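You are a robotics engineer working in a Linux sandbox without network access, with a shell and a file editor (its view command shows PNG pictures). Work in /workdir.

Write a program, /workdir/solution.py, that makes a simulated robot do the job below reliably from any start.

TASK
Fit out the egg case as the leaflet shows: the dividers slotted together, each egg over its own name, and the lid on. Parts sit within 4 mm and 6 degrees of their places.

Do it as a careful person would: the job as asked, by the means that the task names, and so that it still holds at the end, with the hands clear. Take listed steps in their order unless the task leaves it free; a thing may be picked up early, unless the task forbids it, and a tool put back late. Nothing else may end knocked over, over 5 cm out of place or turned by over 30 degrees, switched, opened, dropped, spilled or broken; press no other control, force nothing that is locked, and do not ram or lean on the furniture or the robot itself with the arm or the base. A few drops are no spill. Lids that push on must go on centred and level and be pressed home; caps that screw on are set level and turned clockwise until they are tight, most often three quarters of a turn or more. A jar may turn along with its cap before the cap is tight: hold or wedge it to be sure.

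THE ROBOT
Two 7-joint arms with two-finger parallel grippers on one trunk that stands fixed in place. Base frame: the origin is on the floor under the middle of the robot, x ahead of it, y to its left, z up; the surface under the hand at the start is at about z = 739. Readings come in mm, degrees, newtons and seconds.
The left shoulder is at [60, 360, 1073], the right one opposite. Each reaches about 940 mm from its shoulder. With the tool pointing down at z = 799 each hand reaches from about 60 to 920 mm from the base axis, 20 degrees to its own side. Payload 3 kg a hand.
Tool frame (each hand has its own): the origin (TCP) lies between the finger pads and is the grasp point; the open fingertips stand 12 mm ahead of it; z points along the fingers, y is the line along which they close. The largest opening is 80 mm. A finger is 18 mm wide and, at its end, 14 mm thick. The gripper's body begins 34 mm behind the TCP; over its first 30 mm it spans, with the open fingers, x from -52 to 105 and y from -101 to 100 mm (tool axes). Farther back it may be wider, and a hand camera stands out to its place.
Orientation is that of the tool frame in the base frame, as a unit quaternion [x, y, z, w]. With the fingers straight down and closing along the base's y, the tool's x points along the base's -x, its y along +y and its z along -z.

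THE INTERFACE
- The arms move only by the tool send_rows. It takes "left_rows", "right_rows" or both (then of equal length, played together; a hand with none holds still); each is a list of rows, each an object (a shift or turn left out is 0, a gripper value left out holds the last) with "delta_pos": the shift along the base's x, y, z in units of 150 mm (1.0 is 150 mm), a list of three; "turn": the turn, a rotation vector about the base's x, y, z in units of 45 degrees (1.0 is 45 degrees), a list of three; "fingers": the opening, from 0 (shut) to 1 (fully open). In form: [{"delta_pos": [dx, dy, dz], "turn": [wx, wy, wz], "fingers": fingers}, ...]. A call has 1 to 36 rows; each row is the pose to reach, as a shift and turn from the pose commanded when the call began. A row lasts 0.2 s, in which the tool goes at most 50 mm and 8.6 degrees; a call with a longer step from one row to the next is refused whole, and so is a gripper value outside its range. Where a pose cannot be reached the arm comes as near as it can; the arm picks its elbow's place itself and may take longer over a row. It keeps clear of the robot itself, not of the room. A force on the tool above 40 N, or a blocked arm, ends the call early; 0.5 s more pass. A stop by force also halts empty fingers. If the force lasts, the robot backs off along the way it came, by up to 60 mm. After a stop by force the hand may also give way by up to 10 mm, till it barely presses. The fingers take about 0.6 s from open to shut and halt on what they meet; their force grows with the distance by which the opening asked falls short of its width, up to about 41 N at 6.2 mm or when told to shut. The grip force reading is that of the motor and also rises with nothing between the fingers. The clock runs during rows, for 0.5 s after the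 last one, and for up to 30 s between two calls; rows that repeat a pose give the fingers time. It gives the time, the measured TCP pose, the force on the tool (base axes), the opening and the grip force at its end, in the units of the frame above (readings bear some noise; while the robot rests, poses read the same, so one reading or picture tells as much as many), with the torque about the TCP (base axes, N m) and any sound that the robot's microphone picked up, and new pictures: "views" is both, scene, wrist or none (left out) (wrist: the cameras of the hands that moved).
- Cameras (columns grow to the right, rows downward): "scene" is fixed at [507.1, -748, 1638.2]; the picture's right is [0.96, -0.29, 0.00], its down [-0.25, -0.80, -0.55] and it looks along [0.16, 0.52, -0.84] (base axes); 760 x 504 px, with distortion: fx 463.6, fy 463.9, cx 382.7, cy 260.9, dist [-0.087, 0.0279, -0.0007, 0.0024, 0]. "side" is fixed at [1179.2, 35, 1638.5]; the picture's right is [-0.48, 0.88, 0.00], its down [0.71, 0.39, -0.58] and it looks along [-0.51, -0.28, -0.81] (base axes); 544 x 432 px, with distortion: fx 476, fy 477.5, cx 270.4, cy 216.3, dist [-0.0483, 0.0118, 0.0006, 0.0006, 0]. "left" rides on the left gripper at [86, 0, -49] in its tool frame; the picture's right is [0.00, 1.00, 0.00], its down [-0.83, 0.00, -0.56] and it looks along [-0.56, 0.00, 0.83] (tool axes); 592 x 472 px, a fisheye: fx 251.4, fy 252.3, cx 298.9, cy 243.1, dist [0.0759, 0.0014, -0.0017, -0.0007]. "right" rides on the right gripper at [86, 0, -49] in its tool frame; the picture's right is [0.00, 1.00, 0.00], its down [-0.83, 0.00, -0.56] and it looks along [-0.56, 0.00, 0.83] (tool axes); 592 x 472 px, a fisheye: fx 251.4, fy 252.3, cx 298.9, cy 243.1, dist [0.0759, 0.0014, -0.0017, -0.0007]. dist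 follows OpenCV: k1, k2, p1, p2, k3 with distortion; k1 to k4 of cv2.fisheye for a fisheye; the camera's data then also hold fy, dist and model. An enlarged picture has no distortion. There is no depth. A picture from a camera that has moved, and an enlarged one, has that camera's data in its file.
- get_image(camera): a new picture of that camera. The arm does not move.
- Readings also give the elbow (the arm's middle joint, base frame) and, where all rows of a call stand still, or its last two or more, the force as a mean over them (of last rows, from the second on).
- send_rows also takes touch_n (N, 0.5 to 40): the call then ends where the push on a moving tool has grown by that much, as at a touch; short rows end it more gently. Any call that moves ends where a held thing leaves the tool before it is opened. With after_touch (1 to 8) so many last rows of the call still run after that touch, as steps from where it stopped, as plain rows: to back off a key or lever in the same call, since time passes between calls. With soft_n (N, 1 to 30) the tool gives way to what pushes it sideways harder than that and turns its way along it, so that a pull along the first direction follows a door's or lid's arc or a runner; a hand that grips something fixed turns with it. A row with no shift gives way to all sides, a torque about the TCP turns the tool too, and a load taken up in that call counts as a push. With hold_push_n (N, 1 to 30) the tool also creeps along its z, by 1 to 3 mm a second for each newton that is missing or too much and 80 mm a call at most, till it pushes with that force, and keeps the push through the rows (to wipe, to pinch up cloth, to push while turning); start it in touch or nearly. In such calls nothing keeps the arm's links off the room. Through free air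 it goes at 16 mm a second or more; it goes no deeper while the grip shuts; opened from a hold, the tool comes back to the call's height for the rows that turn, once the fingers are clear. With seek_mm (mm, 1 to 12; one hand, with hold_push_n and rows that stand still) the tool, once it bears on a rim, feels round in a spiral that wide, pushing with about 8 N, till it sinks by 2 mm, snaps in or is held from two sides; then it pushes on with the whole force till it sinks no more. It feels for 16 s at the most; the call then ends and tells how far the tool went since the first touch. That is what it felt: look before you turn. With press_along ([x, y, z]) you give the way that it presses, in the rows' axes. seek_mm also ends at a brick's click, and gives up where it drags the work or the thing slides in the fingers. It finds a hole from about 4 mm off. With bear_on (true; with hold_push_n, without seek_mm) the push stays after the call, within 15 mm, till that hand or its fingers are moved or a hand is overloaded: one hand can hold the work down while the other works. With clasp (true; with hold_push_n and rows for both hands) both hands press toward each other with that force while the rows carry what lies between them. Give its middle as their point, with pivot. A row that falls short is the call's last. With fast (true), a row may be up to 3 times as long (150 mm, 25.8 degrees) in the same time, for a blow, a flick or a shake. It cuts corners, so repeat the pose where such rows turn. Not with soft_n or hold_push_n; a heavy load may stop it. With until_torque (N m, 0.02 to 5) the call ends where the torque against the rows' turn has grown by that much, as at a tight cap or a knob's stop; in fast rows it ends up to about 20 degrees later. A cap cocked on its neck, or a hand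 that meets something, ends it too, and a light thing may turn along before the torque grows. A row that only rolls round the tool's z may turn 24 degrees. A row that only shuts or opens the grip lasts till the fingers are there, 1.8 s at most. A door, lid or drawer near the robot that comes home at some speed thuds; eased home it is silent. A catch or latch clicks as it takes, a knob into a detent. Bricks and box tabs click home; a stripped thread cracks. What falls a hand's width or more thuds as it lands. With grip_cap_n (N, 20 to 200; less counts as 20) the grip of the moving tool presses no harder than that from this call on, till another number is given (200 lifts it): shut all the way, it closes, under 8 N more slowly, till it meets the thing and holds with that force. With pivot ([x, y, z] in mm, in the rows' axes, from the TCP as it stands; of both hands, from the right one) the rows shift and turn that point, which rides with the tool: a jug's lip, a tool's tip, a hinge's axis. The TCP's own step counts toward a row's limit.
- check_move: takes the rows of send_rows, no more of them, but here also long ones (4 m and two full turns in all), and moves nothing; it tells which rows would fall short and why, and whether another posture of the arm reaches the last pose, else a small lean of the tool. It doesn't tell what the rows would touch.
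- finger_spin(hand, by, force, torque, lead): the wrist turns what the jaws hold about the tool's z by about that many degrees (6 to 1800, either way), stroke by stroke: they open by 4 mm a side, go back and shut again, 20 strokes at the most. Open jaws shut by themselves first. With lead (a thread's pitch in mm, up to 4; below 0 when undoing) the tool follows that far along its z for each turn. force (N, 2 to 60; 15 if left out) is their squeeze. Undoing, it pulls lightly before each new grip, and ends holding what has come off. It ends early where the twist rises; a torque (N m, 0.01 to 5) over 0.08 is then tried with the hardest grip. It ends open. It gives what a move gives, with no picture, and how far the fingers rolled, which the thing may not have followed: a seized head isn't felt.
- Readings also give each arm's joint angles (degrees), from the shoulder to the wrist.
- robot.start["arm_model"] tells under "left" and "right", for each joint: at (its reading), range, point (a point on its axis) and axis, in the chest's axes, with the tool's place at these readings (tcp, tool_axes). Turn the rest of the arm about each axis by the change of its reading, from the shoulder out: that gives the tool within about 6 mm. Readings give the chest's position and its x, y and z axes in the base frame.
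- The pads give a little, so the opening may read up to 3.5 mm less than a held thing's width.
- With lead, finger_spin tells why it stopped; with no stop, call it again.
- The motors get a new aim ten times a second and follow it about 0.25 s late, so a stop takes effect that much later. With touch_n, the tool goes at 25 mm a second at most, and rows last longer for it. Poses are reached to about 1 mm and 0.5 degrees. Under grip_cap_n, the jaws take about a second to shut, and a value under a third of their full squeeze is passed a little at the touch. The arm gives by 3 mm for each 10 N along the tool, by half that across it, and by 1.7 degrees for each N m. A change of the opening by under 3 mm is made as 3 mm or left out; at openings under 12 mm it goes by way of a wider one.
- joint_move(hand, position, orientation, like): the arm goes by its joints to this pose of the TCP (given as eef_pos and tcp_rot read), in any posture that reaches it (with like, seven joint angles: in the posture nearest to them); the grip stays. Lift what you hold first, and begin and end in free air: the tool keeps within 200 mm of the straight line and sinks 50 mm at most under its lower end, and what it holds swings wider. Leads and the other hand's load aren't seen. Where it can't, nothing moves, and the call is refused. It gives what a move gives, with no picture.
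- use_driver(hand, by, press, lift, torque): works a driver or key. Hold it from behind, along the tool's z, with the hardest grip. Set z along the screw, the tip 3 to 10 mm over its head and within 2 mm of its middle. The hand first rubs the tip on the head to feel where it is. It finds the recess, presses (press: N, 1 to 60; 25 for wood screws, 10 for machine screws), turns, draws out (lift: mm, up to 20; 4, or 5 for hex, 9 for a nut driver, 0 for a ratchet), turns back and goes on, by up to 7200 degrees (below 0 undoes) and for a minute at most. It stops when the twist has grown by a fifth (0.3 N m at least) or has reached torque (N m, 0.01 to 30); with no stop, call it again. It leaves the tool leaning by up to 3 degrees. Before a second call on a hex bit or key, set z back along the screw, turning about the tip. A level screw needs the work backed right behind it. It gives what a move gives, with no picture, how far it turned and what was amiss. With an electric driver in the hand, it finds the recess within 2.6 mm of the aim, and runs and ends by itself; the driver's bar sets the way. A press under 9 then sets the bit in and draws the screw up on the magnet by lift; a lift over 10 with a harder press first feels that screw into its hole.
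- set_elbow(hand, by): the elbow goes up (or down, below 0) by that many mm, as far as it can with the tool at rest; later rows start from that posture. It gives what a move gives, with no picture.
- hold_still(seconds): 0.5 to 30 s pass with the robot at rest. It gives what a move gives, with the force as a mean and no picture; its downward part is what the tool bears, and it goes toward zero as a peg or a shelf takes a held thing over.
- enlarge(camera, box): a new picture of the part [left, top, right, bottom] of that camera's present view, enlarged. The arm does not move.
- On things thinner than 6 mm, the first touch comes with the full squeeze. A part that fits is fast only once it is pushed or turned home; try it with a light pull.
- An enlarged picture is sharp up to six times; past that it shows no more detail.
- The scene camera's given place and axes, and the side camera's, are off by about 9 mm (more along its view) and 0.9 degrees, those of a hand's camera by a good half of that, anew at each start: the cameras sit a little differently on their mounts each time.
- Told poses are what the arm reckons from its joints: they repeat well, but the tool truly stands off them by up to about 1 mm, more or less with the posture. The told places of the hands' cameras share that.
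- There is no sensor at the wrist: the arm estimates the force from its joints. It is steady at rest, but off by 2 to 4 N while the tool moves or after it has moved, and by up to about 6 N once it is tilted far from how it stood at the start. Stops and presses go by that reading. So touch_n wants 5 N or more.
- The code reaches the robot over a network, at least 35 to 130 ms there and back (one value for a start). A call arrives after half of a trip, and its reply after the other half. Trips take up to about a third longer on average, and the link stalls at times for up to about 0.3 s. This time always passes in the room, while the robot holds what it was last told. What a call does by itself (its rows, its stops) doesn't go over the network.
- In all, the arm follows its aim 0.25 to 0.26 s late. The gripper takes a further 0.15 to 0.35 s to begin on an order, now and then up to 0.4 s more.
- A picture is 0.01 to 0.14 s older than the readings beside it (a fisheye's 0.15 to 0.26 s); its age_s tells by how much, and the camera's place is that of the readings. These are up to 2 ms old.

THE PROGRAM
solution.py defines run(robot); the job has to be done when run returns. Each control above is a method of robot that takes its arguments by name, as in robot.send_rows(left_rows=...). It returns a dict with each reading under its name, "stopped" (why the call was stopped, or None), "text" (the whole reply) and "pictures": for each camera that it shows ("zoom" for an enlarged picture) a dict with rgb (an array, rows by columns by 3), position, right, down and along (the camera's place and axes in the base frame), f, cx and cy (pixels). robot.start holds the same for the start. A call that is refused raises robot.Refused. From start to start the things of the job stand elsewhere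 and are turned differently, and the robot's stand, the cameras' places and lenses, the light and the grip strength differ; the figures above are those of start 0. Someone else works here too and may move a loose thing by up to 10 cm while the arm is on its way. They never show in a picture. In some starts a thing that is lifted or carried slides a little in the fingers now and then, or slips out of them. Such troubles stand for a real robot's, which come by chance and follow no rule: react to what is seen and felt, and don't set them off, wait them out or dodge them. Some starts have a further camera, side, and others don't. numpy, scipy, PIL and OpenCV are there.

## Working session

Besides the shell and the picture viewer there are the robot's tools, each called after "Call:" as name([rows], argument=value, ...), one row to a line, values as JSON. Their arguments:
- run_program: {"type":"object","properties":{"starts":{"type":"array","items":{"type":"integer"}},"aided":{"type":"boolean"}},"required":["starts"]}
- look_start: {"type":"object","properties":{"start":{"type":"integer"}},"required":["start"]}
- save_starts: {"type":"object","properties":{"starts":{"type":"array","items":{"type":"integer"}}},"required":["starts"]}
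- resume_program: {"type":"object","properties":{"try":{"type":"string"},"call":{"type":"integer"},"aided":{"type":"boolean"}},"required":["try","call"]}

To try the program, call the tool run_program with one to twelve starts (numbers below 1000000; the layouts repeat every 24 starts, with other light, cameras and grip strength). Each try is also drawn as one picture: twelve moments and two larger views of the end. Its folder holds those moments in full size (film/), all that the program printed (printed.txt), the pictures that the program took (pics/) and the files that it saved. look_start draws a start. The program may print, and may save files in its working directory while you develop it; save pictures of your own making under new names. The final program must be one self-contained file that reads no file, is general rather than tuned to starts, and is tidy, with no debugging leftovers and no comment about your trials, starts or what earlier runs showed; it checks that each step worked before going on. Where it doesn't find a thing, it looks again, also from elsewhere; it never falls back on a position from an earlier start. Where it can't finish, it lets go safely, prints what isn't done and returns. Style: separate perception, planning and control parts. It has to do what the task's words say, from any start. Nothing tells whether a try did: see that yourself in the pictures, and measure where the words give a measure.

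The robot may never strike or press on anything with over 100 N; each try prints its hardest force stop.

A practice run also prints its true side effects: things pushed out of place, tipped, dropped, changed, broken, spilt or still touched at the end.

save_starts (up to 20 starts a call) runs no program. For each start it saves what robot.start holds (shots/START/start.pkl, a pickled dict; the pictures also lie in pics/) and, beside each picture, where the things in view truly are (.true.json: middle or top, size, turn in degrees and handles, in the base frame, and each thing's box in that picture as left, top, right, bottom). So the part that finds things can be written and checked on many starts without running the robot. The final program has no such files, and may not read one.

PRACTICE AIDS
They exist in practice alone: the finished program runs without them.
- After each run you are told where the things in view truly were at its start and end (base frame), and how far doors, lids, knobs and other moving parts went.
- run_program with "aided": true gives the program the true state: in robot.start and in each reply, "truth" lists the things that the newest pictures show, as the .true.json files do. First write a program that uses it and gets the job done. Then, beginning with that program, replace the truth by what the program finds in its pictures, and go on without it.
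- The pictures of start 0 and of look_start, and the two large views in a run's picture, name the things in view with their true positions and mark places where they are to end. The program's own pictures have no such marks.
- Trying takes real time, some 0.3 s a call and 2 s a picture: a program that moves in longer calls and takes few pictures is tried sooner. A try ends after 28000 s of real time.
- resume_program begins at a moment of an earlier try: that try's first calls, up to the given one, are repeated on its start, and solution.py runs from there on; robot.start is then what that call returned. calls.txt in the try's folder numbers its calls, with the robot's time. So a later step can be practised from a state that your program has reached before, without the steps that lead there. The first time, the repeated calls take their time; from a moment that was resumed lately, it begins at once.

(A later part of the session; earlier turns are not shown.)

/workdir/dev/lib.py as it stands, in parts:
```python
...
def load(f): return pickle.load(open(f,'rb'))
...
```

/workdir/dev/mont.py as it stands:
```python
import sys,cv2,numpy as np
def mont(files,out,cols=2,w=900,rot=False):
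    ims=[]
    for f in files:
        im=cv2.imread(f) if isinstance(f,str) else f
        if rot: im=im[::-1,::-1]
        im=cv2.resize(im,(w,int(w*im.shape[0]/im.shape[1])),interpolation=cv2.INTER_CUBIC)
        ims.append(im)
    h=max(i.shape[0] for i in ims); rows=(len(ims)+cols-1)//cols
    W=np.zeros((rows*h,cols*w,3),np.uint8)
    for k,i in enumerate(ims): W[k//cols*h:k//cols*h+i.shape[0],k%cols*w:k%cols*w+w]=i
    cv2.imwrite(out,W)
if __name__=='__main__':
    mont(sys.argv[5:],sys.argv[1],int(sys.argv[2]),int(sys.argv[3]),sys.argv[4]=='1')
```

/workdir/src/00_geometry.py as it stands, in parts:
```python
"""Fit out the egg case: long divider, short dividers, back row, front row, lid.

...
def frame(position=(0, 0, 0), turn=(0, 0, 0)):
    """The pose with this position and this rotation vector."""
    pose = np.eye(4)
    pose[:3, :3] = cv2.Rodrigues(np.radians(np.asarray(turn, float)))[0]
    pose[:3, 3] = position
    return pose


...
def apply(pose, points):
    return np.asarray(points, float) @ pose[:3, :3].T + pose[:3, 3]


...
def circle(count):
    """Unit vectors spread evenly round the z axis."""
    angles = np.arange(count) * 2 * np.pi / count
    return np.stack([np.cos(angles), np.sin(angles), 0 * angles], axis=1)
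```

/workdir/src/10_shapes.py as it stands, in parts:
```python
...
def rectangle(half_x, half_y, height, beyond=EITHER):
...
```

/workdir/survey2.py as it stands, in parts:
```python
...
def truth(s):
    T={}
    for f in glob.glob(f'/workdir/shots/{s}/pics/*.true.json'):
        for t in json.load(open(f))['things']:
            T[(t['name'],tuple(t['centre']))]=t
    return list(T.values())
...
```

```bash
cd /workdir && cat src/20_vision.py dev/lib.py dev/t1.py survey2.py
```

```text
# =============================================================================
# Perception: pictures, and fitting shapes to their edges
# =============================================================================

# The told axes of a hand's camera in the tool frame, as columns.
CAMERA_AXES = Rotation.from_matrix(
    [[0, -0.827, -0.5622], [1, 0, 0], [0, -0.5622, 0.827]]).as_matrix()


def told_camera_pose(picture):
    pose = frame(picture["position"])
    axes = np.column_stack([picture["right"], picture["down"], picture["along"]])
    pose[:3, :3] = Rotation.from_matrix(axes).as_matrix()
    return pose


class Lens:
    """Maps points in a camera's axes to the pixels of one of its pictures."""

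    def __init__(self, picture):
        self.focal = np.array([picture["f"], picture.get("fy", picture["f"])], float)
        self.centre = np.array([picture["cx"], picture["cy"]], float)
        self.model, self.dist = picture.get("model"), picture.get("dist")
        self.size = np.array(picture["rgb"].shape[1::-1])

    def project(self, points):
        across, depth = points[..., :2], points[..., 2:]
        if self.model == "fisheye":
            radius = length(across)[..., None] + 1e-9
            angle = np.arctan2(radius, depth)
            flat = across / radius * angle * np.polyval([*self.dist[::-1], 1], angle ** 2)
        else:
            flat = across / np.maximum(depth, 1e-3)
            if self.model == "radial":
                k1, k2, p1, p2 = self.dist[:4]
                square = np.minimum(np.sum(flat ** 2, axis=-1, keepdims=True), 4.0)
                skew = np.array([p2, p1])
                flat = (flat * (1 + k1 * square + k2 * square ** 2 + 2 * (flat @ skew)[..., None])
                        + square * skew)
        return flat * self.focal + self.centre

    def shows(self, points, border=3):
        pixels = self.project(points)
        inside = np.all((pixels > border) & (pixels < self.size - 1 - border), axis=-1)
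        return inside & (unit(points)[..., 2] > 0.45)


class View:
    """A picture, the pose of its camera and what of the robot stands in the way."""

    def __init__(self, picture, pose, tool=None, screens=()):
        self.image = picture["rgb"].astype(np.float32)
        self.lens = Lens(picture)
        self.pose, self.tool, self.screens = pose, tool, list(screens)

    def project(self, points):
        return self.lens.project(apply(inverse(self.pose), points))

    def sample(self, pixels):
        """The colours at these pixels, in an array of any shape."""
        grid = pixels.reshape(-1, pixels.shape[-2], 2).astype(np.float32)
        colours = cv2.remap(self.image, grid, None, cv2.INTER_LINEAR,
                            borderMode=cv2.BORDER_REPLICATE)
        return colours.reshape(*pixels.shape[:-1], 3)

    def sees(self, points, screens=()):
        """Which of the points are in the picture and behind none of the (shape, pose) pairs."""
        seen = self.lens.shows(apply(inverse(self.pose), points))
        for shape, pose in [*self.screens, *screens]:
            back = inverse(pose)
            seen[seen] = ~shape.hides(apply(back, self.pose[:3, 3]), apply(back, points[seen]), 1.0)
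        return seen


class EdgeScan:
    """How strongly a picture changes across the expected edges of one shape.

    `place` maps the parameters being fitted to the shape's pose in the camera's
    axes. Each edge piece gets a profile of STEPS steps to either side of it.
    """
    STEPS = 32

    def __init__(self, view, edges, place, values, spread):
        pose = place(values)
        points = edges[:, :3]

        def pixels_of(at, shift=0.0):
            return view.lens.project(apply(at, points + shift))

        pixels = pixels_of(pose)
        along = pixels_of(pose, edges[:, 3:6]) - pixels
        normals = unit(along)[:, ::-1] * (1, -1)
        outward = np.sum((pixels_of(pose, 0.3 * edges[:, 6:9]) - pixels) * normals, axis=1)
        normals *= np.where(outward < 0, -1, 1)[:, None]
        slopes = np.column_stack([
            np.sum((pixels_of(place(values + 0.01 * axis)) - pixels) * normals, axis=1) / 0.01
            for axis in np.eye(len(values))])
        step = np.maximum(0.3, 2.2 * length(slopes * spread) / self.STEPS)
        offsets = np.arange(-self.STEPS, self.STEPS + 1) * step[:, None]
        strip = pixels[:, None] + offsets[..., None] * normals[:, None]
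        colours = np.mean([view.sample(strip + share * along[:, None])
                           for share in np.linspace(-1, 1, 7)], axis=0)
        blur = max(0.7, 0.8 / np.median(step))
        change = ndimage.gaussian_filter1d(colours, blur, axis=1, order=1, mode="nearest")
        level = ndimage.gaussian_filter1d(colours.mean(axis=2), 20, axis=1, mode="nearest")
        change *= (np.maximum(3.5 / step[:, None], 2.5 * blur) / (level + 15))[..., None]
        bright = change.mean(axis=2)
        strength = np.hypot(bright, 1.5 * length(change - bright[..., None]))
        self.strength = np.where(bright * edges[:, 9:] < -0.02, 0.15 * strength, strength)
        self.slopes = slopes / step[:, None]
        per_mm = view.lens.focal[0] / length(apply(pose, points))
        self.noise = np.hypot(0.4, 0.15 * per_mm) / step


def edge_peaks(strength):
    """Worth (0 to 1) and exact place of the local maxima along each profile."""
    left, middle, right = strength[:, :-2], strength[:, 1:-1], strength[:, 2:]
    strongest = ndimage.maximum_filter1d(middle, 15, axis=1)
    peak = (middle >= left) & (middle > right) & (middle > 0.4 * strongest)
    worth = np.where(peak, middle ** 2 / (middle ** 2 + 0.1 ** 2), 0.0)
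    worth *= 0.75 + 0.25 * np.minimum(middle / 0.5, 1.0)
    offset = np.where(peak, 0.5 * (left - right) / np.minimum(left - 2 * middle + right, -1e-9), 0)
    return worth, np.arange(middle.shape[1]) - middle.shape[1] // 2 + offset


def best_shift(worth, slopes, noise, spread):
    """The change of the parameters that lays most edges on peaks, by an annealed search."""
    random = np.random.default_rng(0)
    tries = random.normal(size=(1500, len(spread))) * spread
    rows, middle = np.arange(len(worth)), worth.shape[1] // 2
    gaps = np.arange(-12, 13)
    around = np.lib.stride_tricks.sliding_window_view(np.pad(worth, ((0, 0), (12, 12))), 25, axis=1)
    stiffness = slopes.T @ slopes / len(slopes)
    for width in (5.0, 4.0, 3.0, 2.2, 1.6, 1.2, 0.9, 0.7):
        widths = np.hypot(width, noise)[:, None, None]
        field = (around * np.exp(-0.5 * (gaps / widths) ** 2)).max(axis=2)
        field[:, [0, -1]] = 0
        places = np.clip(np.rint(tries @ slopes.T).astype(int) + middle, 0, 2 * middle)
        scores = field[rows, places].mean(axis=1) - 0.004 * np.sum((tries / spread) ** 2, axis=1)
        best = tries[np.argsort(-scores)[:40]]
        scatter = np.linalg.inv(stiffness * len(spread) / width ** 2 + np.diag(6 / spread ** 2))
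        jitter = random.multivariate_normal(0 * spread, scatter, 800)
        tries = np.vstack([best, np.repeat(best, 20, axis=0) + jitter])
    return best[0]


def fit_edges(sightings, spread):
    """Fit parameters, expected within `spread` of zero, to edges in pictures.

    `sightings(values)` lists (view, edges, place). Returns the values and the
    share of the edges that were found where these values put them.
    """
    spread = np.array(spread, float)
    values, quality = np.zeros(len(spread)), 0.0
    for scale in (1.0, 0.25, 0.05):
        scans = [EdgeScan(view, edges, place, values, spread * scale)
                 for view, edges, place in sightings(values) if len(edges)]
        if sum(len(scan.noise) for scan in scans) < 12:
            return values, 0.0
        worth, places = edge_peaks(np.vstack([scan.strength for scan in scans]))
        slopes = np.vstack([scan.slopes for scan in scans])
        noise = np.concatenate([scan.noise for scan in scans])
        shift = best_shift(worth, slopes, noise, spread * scale) if scale > 0.1 else 0 * spread
        noise, rows = np.hypot(noise, 0.4), np.arange(len(worth))
        for _ in range(6):
            misses = (places - (slopes @ shift)[:, None]) / noise[:, None]
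            support = worth * np.exp(-misses ** 2 / 8)
            chosen = support.argmax(axis=1)
            weighted = slopes.T * support[rows, chosen] / noise ** 2
            shift = np.linalg.solve(weighted @ slopes + np.diag(4 / spread ** 2),
                                    weighted @ places[rows, chosen] - 4 * values / spread ** 2)
        values, quality = values + shift, support[rows, chosen].mean()
    return values, quality


def fit_pose(shape, guess, views, spread, screens=(), axes=None):
    """The pose near the guess at which the shape fits the views, and the fit's quality.

    `spread` gives the doubt in x, y, z and in the turns about them, in the frame
    `axes` (by default that of the guess); 0 holds that part of the pose.
    """
    axes = guess if axes is None else axes
    spread = np.array(spread, float)
    free, rest = np.eye(6)[spread > 0], inverse(axes) @ guess

    def pose_at(values):
        change = values @ free
        return axes @ frame(change[:3], change[3:]) @ rest

    def sightings(values):
        pose = pose_at(values)
        for view in views:
            edges = shape.edges(apply(inverse(pose), view.pose[:3, 3]))
            yield (view, edges[view.sees(apply(pose, edges[:, :3]), screens)],
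                   lambda at, back=inverse(view.pose): back @ pose_at(at))

    values, quality = fit_edges(sightings, spread[spread > 0])
    return pose_at(values), quality


def fit_mount(mount, finger_view, opening, case_views, case, screens):
    """Where a hand's camera truly sits in the tool frame, and where the case stands.

    The pads tie the camera to the tool; the case, seen from several poses of the
    hand, gives its direction.
    """
    pads = hand_shape(opening).fixed_edges

    def mount_at(values):
        return frame(values[:3], values[3:6] if len(values) > 3 else (0, 0, 0)) @ mount

    def case_at(values):
        return case @ frame(values[6:9], values[9] * Z)

    def pads_seen(_):
        yield finger_view, pads, lambda at: inverse(mount_at(at))

    def all_seen(values):
        yield from pads_seen(values)
        for view in case_views:
            view.pose = view.tool @ mount_at(values)
            edges = CASE.edges(apply(inverse(case_at(values)), view.pose[:3, 3]))
            yield (view, edges[view.sees(apply(case_at(values), edges[:, :3]), screens)],
                   lambda at, tool=view.tool: inverse(tool @ mount_at(at)) @ case_at(at))

    values, pad_quality = fit_edges(pads_seen, (5, 4, 5, 0.4, 0.1, 0.4))
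    mount = mount_at(values)
    case_views[0].pose = case_views[0].tool @ mount
    case, quality = fit_pose(CASE, case, case_views[:1], (7, 7, 7, 0, 0, 3), screens)
    for doubt in (1.0, 0.4):
        values, quality = fit_edges(all_seen, doubt * np.array([.4, .4, .4, .6, .6, .6, 2, 2, 1.5, .6]))
        mount, case = mount_at(values), case_at(values)
    return mount, case, min(quality, pad_quality)

import glob,pickle,sys
for _f in sorted(glob.glob('/workdir/src/[0-8]*.py')): exec(compile(open(_f).read(),_f,'exec'))
np.set_printoptions(precision=2,suppress=True,linewidth=200)
from mont import mont
def load(f): return pickle.load(open(f,'rb'))
def p6(T): return np.r_[T[:3,3],turn_of(T)]
def draw(view,items,screens=(),im=None):
    if im is None: im=np.ascontiguousarray(view.image[...,::-1].astype(np.uint8))
    for shape,pose in items:
        e=shape.edges(apply(inverse(pose),view.pose[:3,3])); P=apply(pose,e[:,:3])
        if not isinstance(shape,HandShape): P=P[view.sees(P,screens)]
        for u in view.project(P): cv2.circle(im,tuple(int(round(v*16)) for v in u),16,(0,255,0),-1,cv2.LINE_AA,4)
    return im
TOLD={'left':(85.65,.5,-48.4),'right':(84.7,1,-47.7)}
def told_mount(h):
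    M=frame(TOLD[h]); M[:3,:3]=CAMERA_AXES; return M
def hview(d,mount=None,h=None):
    h=h or d['cam']; M=told_mount(h); tool=told_camera_pose(d['pic'])@inverse(M)
    w=d['last'][h+'_width']
    return View(d['pic'],tool@(M if mount is None else mount),tool,[(hand_shape(round(w)).in_view,tool)])
from lib import *
import time
R='../runs/004_start0/'
M=told_mount('right')
print('BA',p6(M@frame([0.01,3.41,-9.44],[-0.27,0.055,0.175])@inverse(M)))
fv=hview(load(R+'own80.pkl'))
for sel in([1],[0],[1,3],[1,5],[0,5,6],[3,5,6],[0,1,2,3,4,5,6,7]):
    t=time.time()
    V=[hview(load(R+f'cz{k}.pkl')) for k in sel]
    m,c,q=fit_mount(M,fv,80,V,frame((770,-192,733),(0,0,-115)),[])
    print(sel,p6(m@inverse(M)),p6(c),round(q,2),round(time.time()-t,2))
fv.pose=fv.tool@m
for v in V:
    v.pose=v.tool@m
    p,q=fit_pose(CASE,c,[v],(2,2,1,0,0,1)); print(p6(inverse(c)@p),round(q,2))
ims=[draw(fv,[(hand_shape(80),fv.tool)]),draw(V[6],[(CASE,c)])]
z=c[2,3]
for f,shape,g in [('003_start0/lidz',LID,frame((749,-464,z),-101*Z)),('005_start0/lid2',LID,frame((749,-464,z),-101*Z)),('003_start0/rackz',LONG_DIVIDER,frame((626,-509,z+8),-108*Z)),('003_start0/rackz',SHORT_DIVIDER,frame((550,-485,z+8),-108*Z)),('005_start0/e1_thrush',EGGS['thrush'],frame((758,-32,z),-99*Z)),('005_start0/e0_grebe',EGGS['grebe'],frame((667,-51,z),-110*Z))]:
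    v=hview(load('../runs/'+f+'.pkl'),m,'right'); t=time.time()
    p,q=fit_pose(shape,g@frame((3,-2,0),(0,0,1)),[v],(3,3,1,0,0,10 if shape.radius<40 else 2)); print(f,p6(p),round(q,2),round(time.time()-t,2))
    ims.append(draw(v,[(shape,p)]))
mont(ims,'../pics/a.png',4,500,True)
import json,pickle,glob,numpy as np
def truth(s):
    T={}
    for f in glob.glob(f'/workdir/shots/{s}/pics/*.true.json'):
        for t in json.load(open(f))['things']:
            T[(t['name'],tuple(t['centre']))]=t
    return list(T.values())
if __name__=='__main__':
  sz=set()
  for s in range(40):
    T=truth(s)
    g=lambda n:[t for t in T if n in t['name']]
    f=lambda n:(str([int(v) for v in g(n)[0]['centre'][:2]])+str(int(g(n)[0]['yaw']))) if g(n) else None
    E=np.array([t['centre'] for t in g('boxed')])
    D=np.linalg.norm(E[:,None,:2]-E[None,:,:2],axis=2)+np.eye(len(E))*999
    for t in T: sz.add((t['name'],tuple(t['size'])))
    print(s,'case',f('egg case'),'long',f('long'),'lid',f('lid'),len(E),E.min(0)[:2],E.max(0)[:2],int(D.min()),g('egg case')[0]['foot_top_z'][0])
  print(sorted(sz))
```

View /workdir/runs/006_start0/film.png

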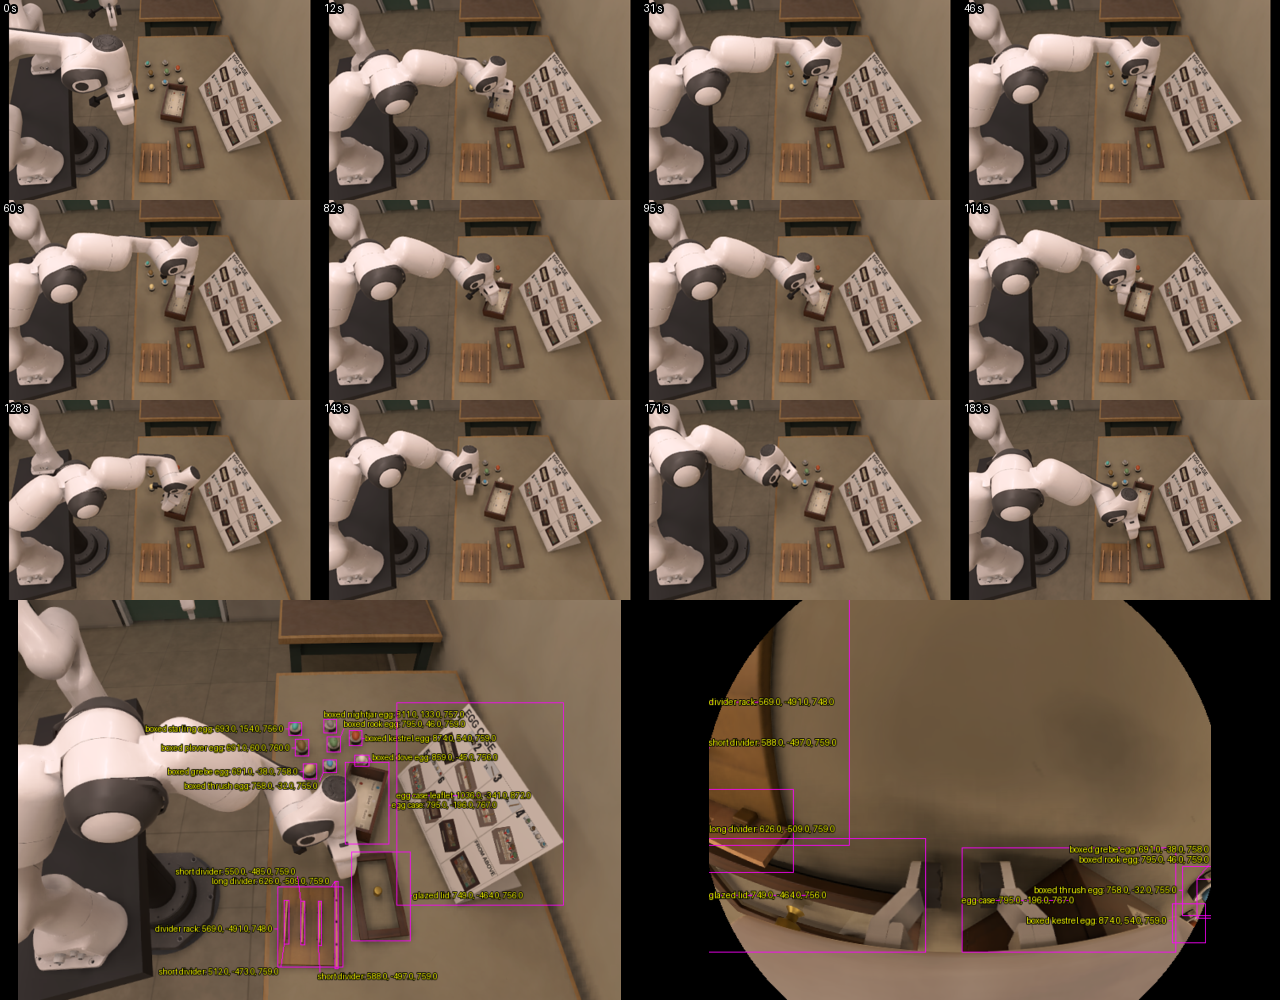

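```bash
cd /workdir/runs/006_start0 && python3 ../../dev/mont.py ../../pics/a.png 5 380 1 p?.png && python3 ../../dev/mont.py ../../pics/b.png 4 450 1 g?.png
```

```text
(no output)
```

View /workdir/pics/a.png

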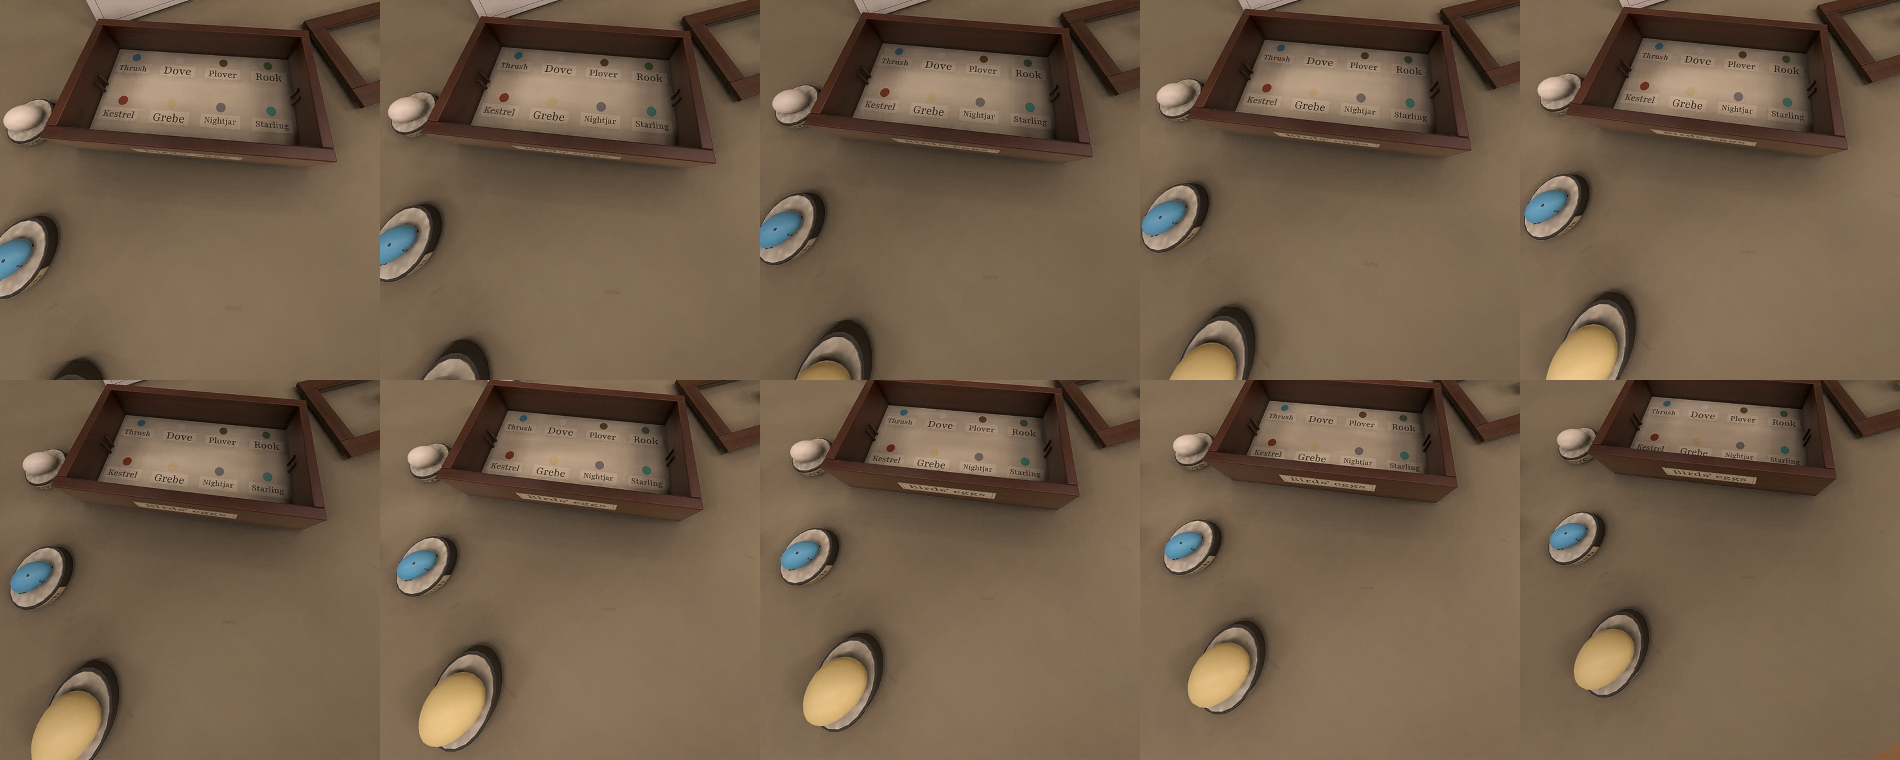

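View /workdir/pics/b.png

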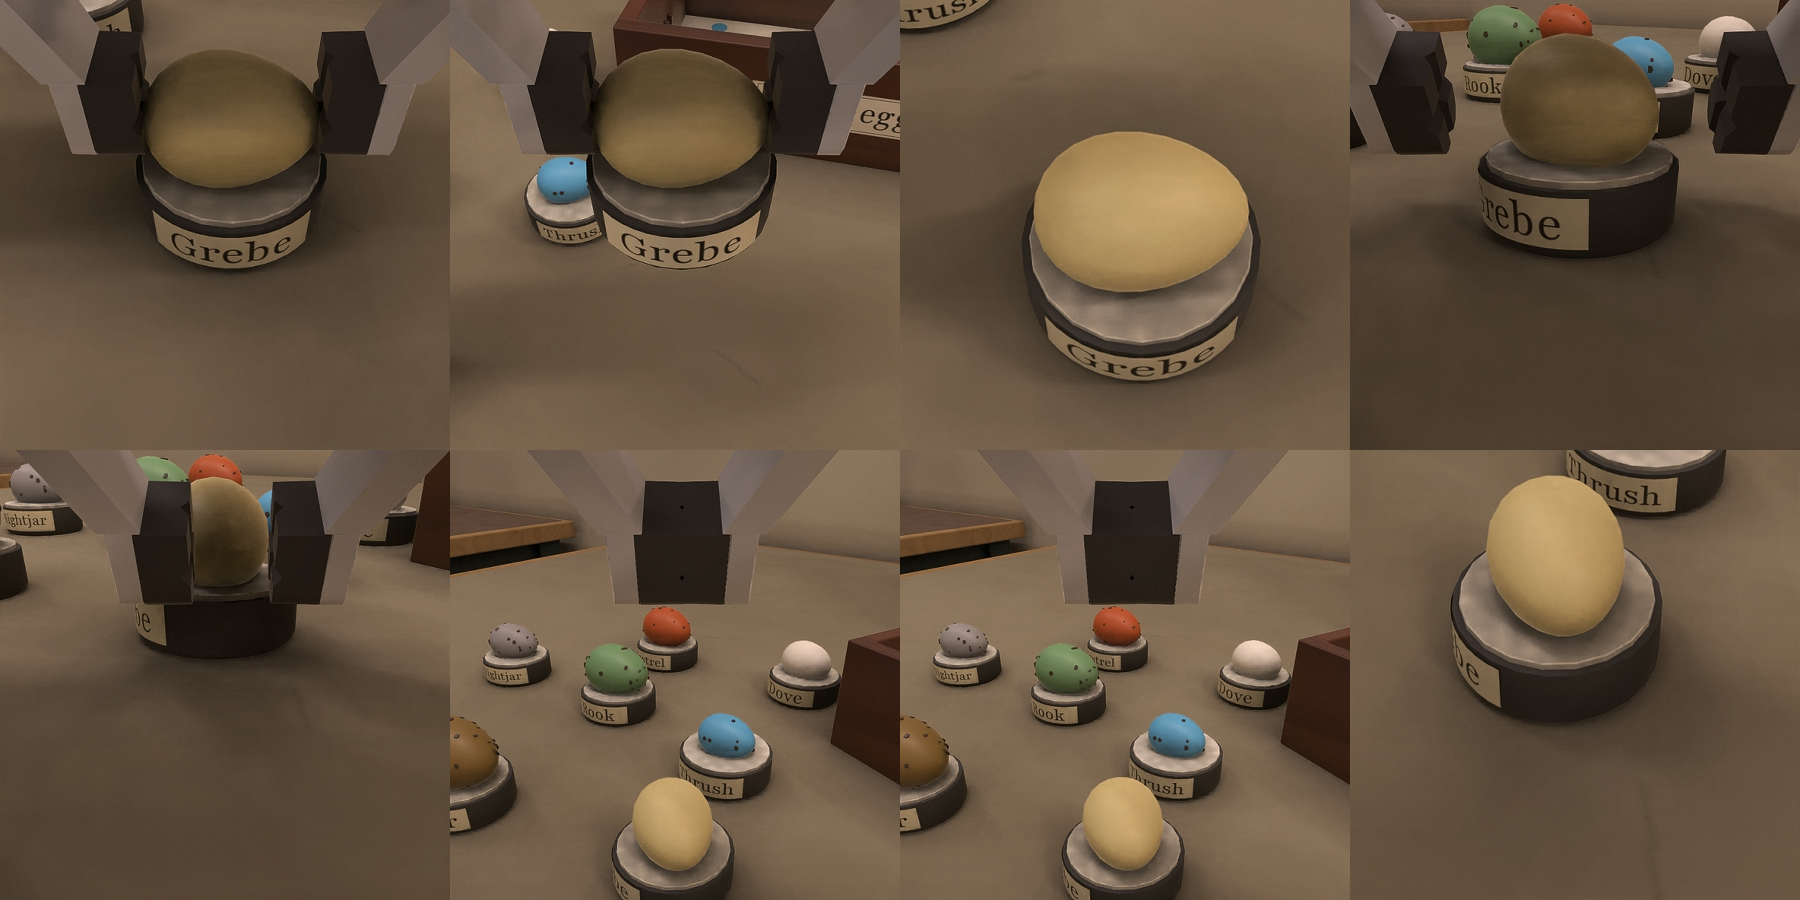

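```bash
cd /workdir && python3 -c "
import pickle,numpy as np
for k in (0,4,9):
    d=pickle.load(open(f'runs/006_start0/p{k}.pkl','rb'))
    print([(t['name'],t['centre'],t['yaw']) for t in d['truth'] if t['name']=='egg case' or 'dove' in t['name']])
s=pickle.load(open('shots/0/start.pkl','rb'))
print(s.keys())
for h in ('left','right'):
    m=s['arm_model'][h]
    for k,v in m.items():
        if isinstance(v,list) and isinstance(v[0],dict):
            for j in v: print(j)
        else: print(k,v)
from survey2 import truth
for s in range(24):
    T=truth(s); g=lambda n:[t for t in T if n in t['name']]
    f=lambda t:'(%d,%d,%d)'%(t['centre'][0],t['centre'][1],t['yaw']+90)
    c=[t for t in T if t['name']=='egg case'][0]
    dR=lambda t:int(np.hypot(t['centre'][0]-60,t['centre'][1]+360)); dL=lambda t:int(np.hypot(t['centre'][0]-60,t['centre'][1]-360))
    E=g('boxed')
    print(s,'case',f(c),dL(c),dR(c),'rack',f(g('rack')[0]),dL(g('long')[0]),dR(g('long')[0]),'lid',f(g('lid')[0]),dR(g('lid')[0]),'eggsL',min(map(dL,E)),max(map(dL,E)),'R',min(map(dR,E)),'xmin',min(t['centre'][0] for t in E),'leaf',f(g('leaflet')[0]))
"
```

```text
[('egg case', [807.0, -201.0, 767.0], -122.0), ('boxed dove egg', [859.0, -45.0, 756.0], -113.0)]
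[('egg case', [793.0, -194.0, 767.0], -125.0), ('boxed dove egg', [859.0, -45.0, 756.0], -113.0)]
[('egg case', [795.0, -196.0, 767.0], -124.0), ('boxed dove egg', [859.0, -45.0, 756.0], -113.0)]
dict_keys(['stopped', 'text', 'clock', 'left_eef_pos', 'left_tcp_rot', 'left_ft_force', 'left_ft_torque', 'left_width', 'left_grip_force', 'left_joint angles', 'left_elbow', 'right_eef_pos', 'right_tcp_rot', 'right_ft_force', 'right_ft_torque', 'right_width', 'right_grip_force', 'right_joint angles', 'right_elbow', 'chest position', 'chest axes', 'pictures', 'arm_model'])
at [16.0, -8.35, 4.99, 127.12, 0.83, 61.2, 20.56]
range [[-164.0, 164.0], [-99.0, 99.0], [-164.0, 164.0], [6.0, 174.0], [-164.0, 164.0], [-33.0, 179.0], [-209.0, 119.0]]
point [[60.0, 360.0, 0.0], [60.0, 360.0, 0.0], [15.9, 372.6, 312.7], [92.1, 343.3, 324.6], [444.0, 210.2, 211.8], [444.0, 210.2, 211.8], [526.4, 179.4, 104.8]]
axis [[0.0, 0.0, -1.0], [0.2757, 0.9613, 0.0], [0.1395, -0.04, -0.9894], [0.3573, 0.9339, 0.0126], [-0.8206, 0.3074, 0.4818], [0.3508, 0.9364, 0.0], [0.0002, 0.0, 1.0]]
slides [False, False, False, False, False, False, False]
tcp [526.4, 179.4, 4.8]
tool_axes [[-1.0, -0.0005, 0.0002], [-0.0005, 1.0, 0.0], [-0.0002, 0.0, -1.0]]
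at [0.63, -19.3, -0.06, 138.38, -0.02, 60.83, 0.45]
range [[-164.0, 164.0], [-99.0, 99.0], [-164.0, 164.0], [6.0, 174.0], [-164.0, 164.0], [-33.0, 179.0], [-209.0, 119.0]]
point [[60.0, -360.0, 0.0], [60.0, -360.0, 0.0], [-44.4, -361.2, 298.2], [33.4, -360.4, 325.5], [409.1, -356.6, 211.0], [409.1, -356.6, 211.0], [497.2, -355.6, 104.1]]
axis [[0.0, 0.0, 1.0], [-0.0111, 0.9999, 0.0], [-0.3305, -0.0037, 0.9438], [-0.0101, 1.0, 0.0003], [0.8739, 0.009, -0.486], [-0.0102, 1.0, 0.0001], [0.0015, 0.0001, -1.0]]
slides [False, False, False, False, False, False, False]
tcp [497.4, -355.6, 4.1]
tool_axes [[-1.0, -0.0024, -0.0015], [-0.0024, 1.0, 0.0001], [0.0015, 0.0001, -1.0]]Traceback (most recent call last):
  File "<string>", line 21, in <module>
    print(s,'case',f(c),dL(c),dR(c),'rack',f(g('rack')[0]),dL(g('long')[0]),dR(g('long')[0]),'lid',f(g('lid')[0]),dR(g('lid')[0]),'eggsL',min(map(dL,E)),max(map(dL,E)),'R',min(map(dR,E)),'xmin',min(t['centre'][0] for t in E),'leaf',f(g('leaflet')[0]))
                                                                                                                                                                                                                                          ~~~~~~~~~~~~^^^
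IndexError: list index out of range
```

```bash
cd /workdir && python3 dev/mont.py pics/a.png 6 330 0 $(for s in $(seq 0 23); do ls shots/$s/pics/*scene.png; done)
```

```text
(no output)
```

View /workdir/pics/a.png

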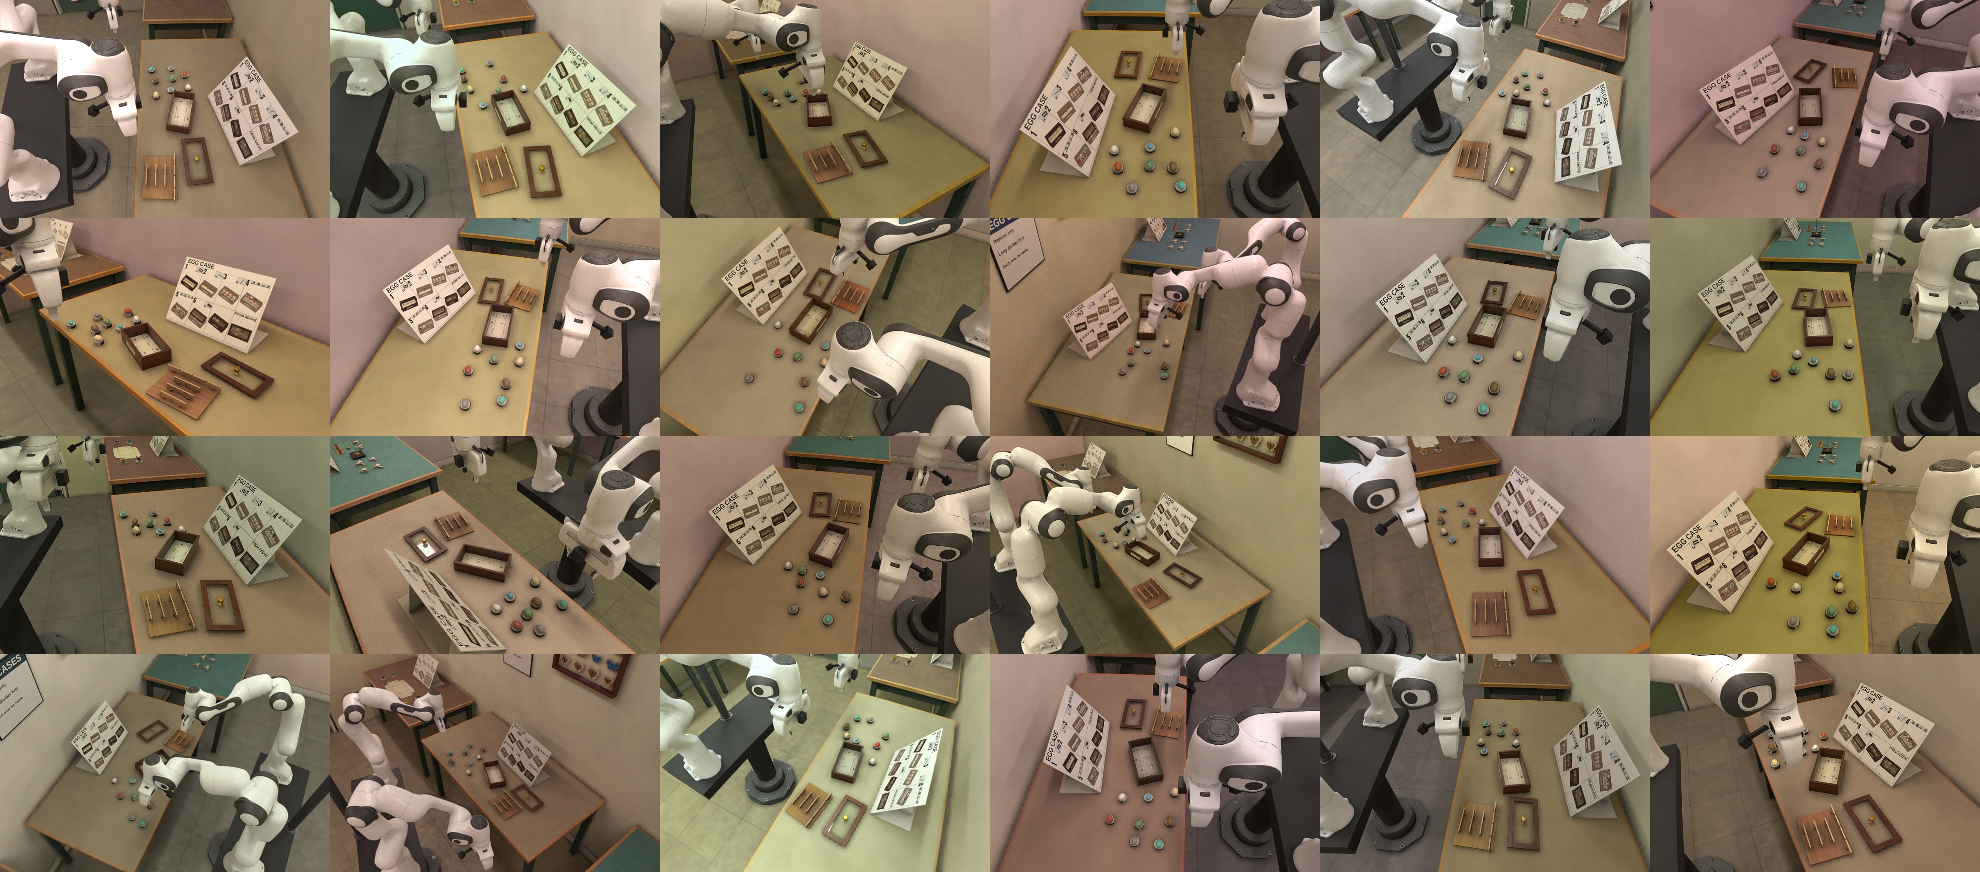

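```bash
cd /workdir && cat > dev/lay.py <<'E'
import sys; sys.path.insert(0,'/workdir')
from lib import *
from survey2 import truth
def layout(s):
    T=truth(s)+(truth(s+24) if s<16 else [])
    L={}
    for t in T:
        n=t['name']
        if n=='short divider': continue
        k={'egg case':'case','divider rack':'rack','glazed lid':'lid','long divider':'long','egg case leaflet':'leaflet'}.get(n) or (n.split()[1] if n.startswith('boxed') else n)
        L.setdefault(k,t)
    return L
if __name__=='__main__':
  ims=[]
  for s in range(24):
    L=layout(s); im=np.full((330,600,3),255,np.uint8)
    px=lambda p:(int(300-p[1]*.45),int(330-(p[0]-420)*.45))
    for y,c in((360,(0,150,0)),(-360,(0,0,200))):
        for r in(775,880): cv2.circle(im,px((60,y)),int(r*.45),c,1)
    for k,t in L.items():
        if k in EGGS: cv2.circle(im,px(t['centre']),9,(0,0,0),1); cv2.putText(im,k[0],px(np.array(t['centre'])+(-8,8,0)),0,.4,(0,0,0))
        else:
            a,b=np.array(t['size'][:2])/2
            cv2.polylines(im,[np.array([px(p) for p in apply(frame(t['centre'],t['yaw']*Z),[(a,b,0),(-a,b,0),(-a,-b,0),(a,-b,0)])])],1,(0,0,0))
    cv2.putText(im,str(s),(5,20),0,.7,(0,0,0)); cv2.rectangle(im,(0,0),(599,329),(0,0,0)); ims.append(im)
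    dR=lambda t:int(np.hypot(t['centre'][0]-60,t['centre'][1]+360)); dL=lambda t:int(np.hypot(t['centre'][0]-60,t['centre'][1]-360))
    print(s,{k:(dL(t),dR(t)) for k,t in L.items() if k in('case','long','lid')},sorted(min(dL(t),dR(t)) for k,t in L.items() if k in EGGS)[-3:],set(L)-set(EGGS)-{'case','long','lid','rack'})
  mont(ims,'../pics/a.png',4,490,False)
E
cd dev && python3 lay.py
```

```text
0 {'case': (898, 721), 'long': (1037, 585), 'lid': (1074, 696)} [799, 858, 869] set()
1 {'case': (797, 872), 'long': (904, 741), 'lid': (1025, 863)} [713, 738, 845] set()
2 {'case': (781, 882), 'long': (937, 732), 'lid': (1023, 861)} [734, 756, 813] set()
3 {'case': (828, 746), 'long': (999, 657), 'lid': (1111, 798)} [740, 806, 846] set()
4 {'case': (809, 779), 'long': (964, 675), 'lid': (1050, 803)} [699, 784, 838] set()
5 {'case': (822, 791), 'long': (977, 688), 'lid': (1101, 850)} [764, 776, 782] set()
6 {'case': (706, 823), 'long': (867, 756), 'lid': (1017, 886)} [643, 729, 730] set()
7 {'case': (780, 812), 'long': (929, 730), 'lid': (1015, 850)} [709, 752, 774] set()
8 {'case': (705, 843), 'long': (826, 729), 'lid': (918, 853)} [679, 720, 797] set()
9 {'case': (755, 877), 'long': (857, 741), 'lid': (973, 889)} [693, 702, 707] set()
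10 {'case': (781, 829), 'long': (878, 708), 'lid': (1011, 834)} [676, 747, 831] set()
11 {'case': (732, 852), 'long': (897, 757), 'lid': (968, 870)} [719, 731, 781] set()
12 {'case': (759, 879), 'long': (889, 765), 'lid': (988, 886)} [648, 681, 749] set()
13 {'case': (755, 763), 'long': (986, 719), 'lid': (1040, 839)} [685, 720, 753] set()
14 {'case': (697, 810), 'long': (880, 733), 'lid': (975, 836)} [697, 721, 791] set()
15 {'case': (834, 783), 'long': (980, 638), 'lid': (1098, 823)} [771, 805, 882] set()
16 {'case': (907, 762), 'long': (1052, 625), 'lid': (1142, 784)} [782, 828, 866] set()
17 {'case': (779, 857), 'long': (893, 718), 'lid': (1026, 859)} [676, 717, 818] set()
18 {'case': (806, 799), 'long': (982, 726), 'lid': (1094, 883)} [784, 797, 887] set()
19 {'case': (774, 881), 'long': (906, 792), 'lid': (1005, 891)} [700, 705, 766] set()
20 {'case': (743, 775), 'long': (920, 669), 'lid': (1004, 797)} [780, 790, 825] set()
21 {'case': (802, 754), 'long': (948, 657), 'lid': (1074, 786)} [697, 803, 817] {'leaflet'}
22 {'case': (913, 789), 'long': (1017, 660), 'lid': (1087, 779)} [755, 834, 854] set()
23 {'case': (834, 804), 'long': (932, 649), 'lid': (1029, 769)} [759, 781, 840] set()
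```

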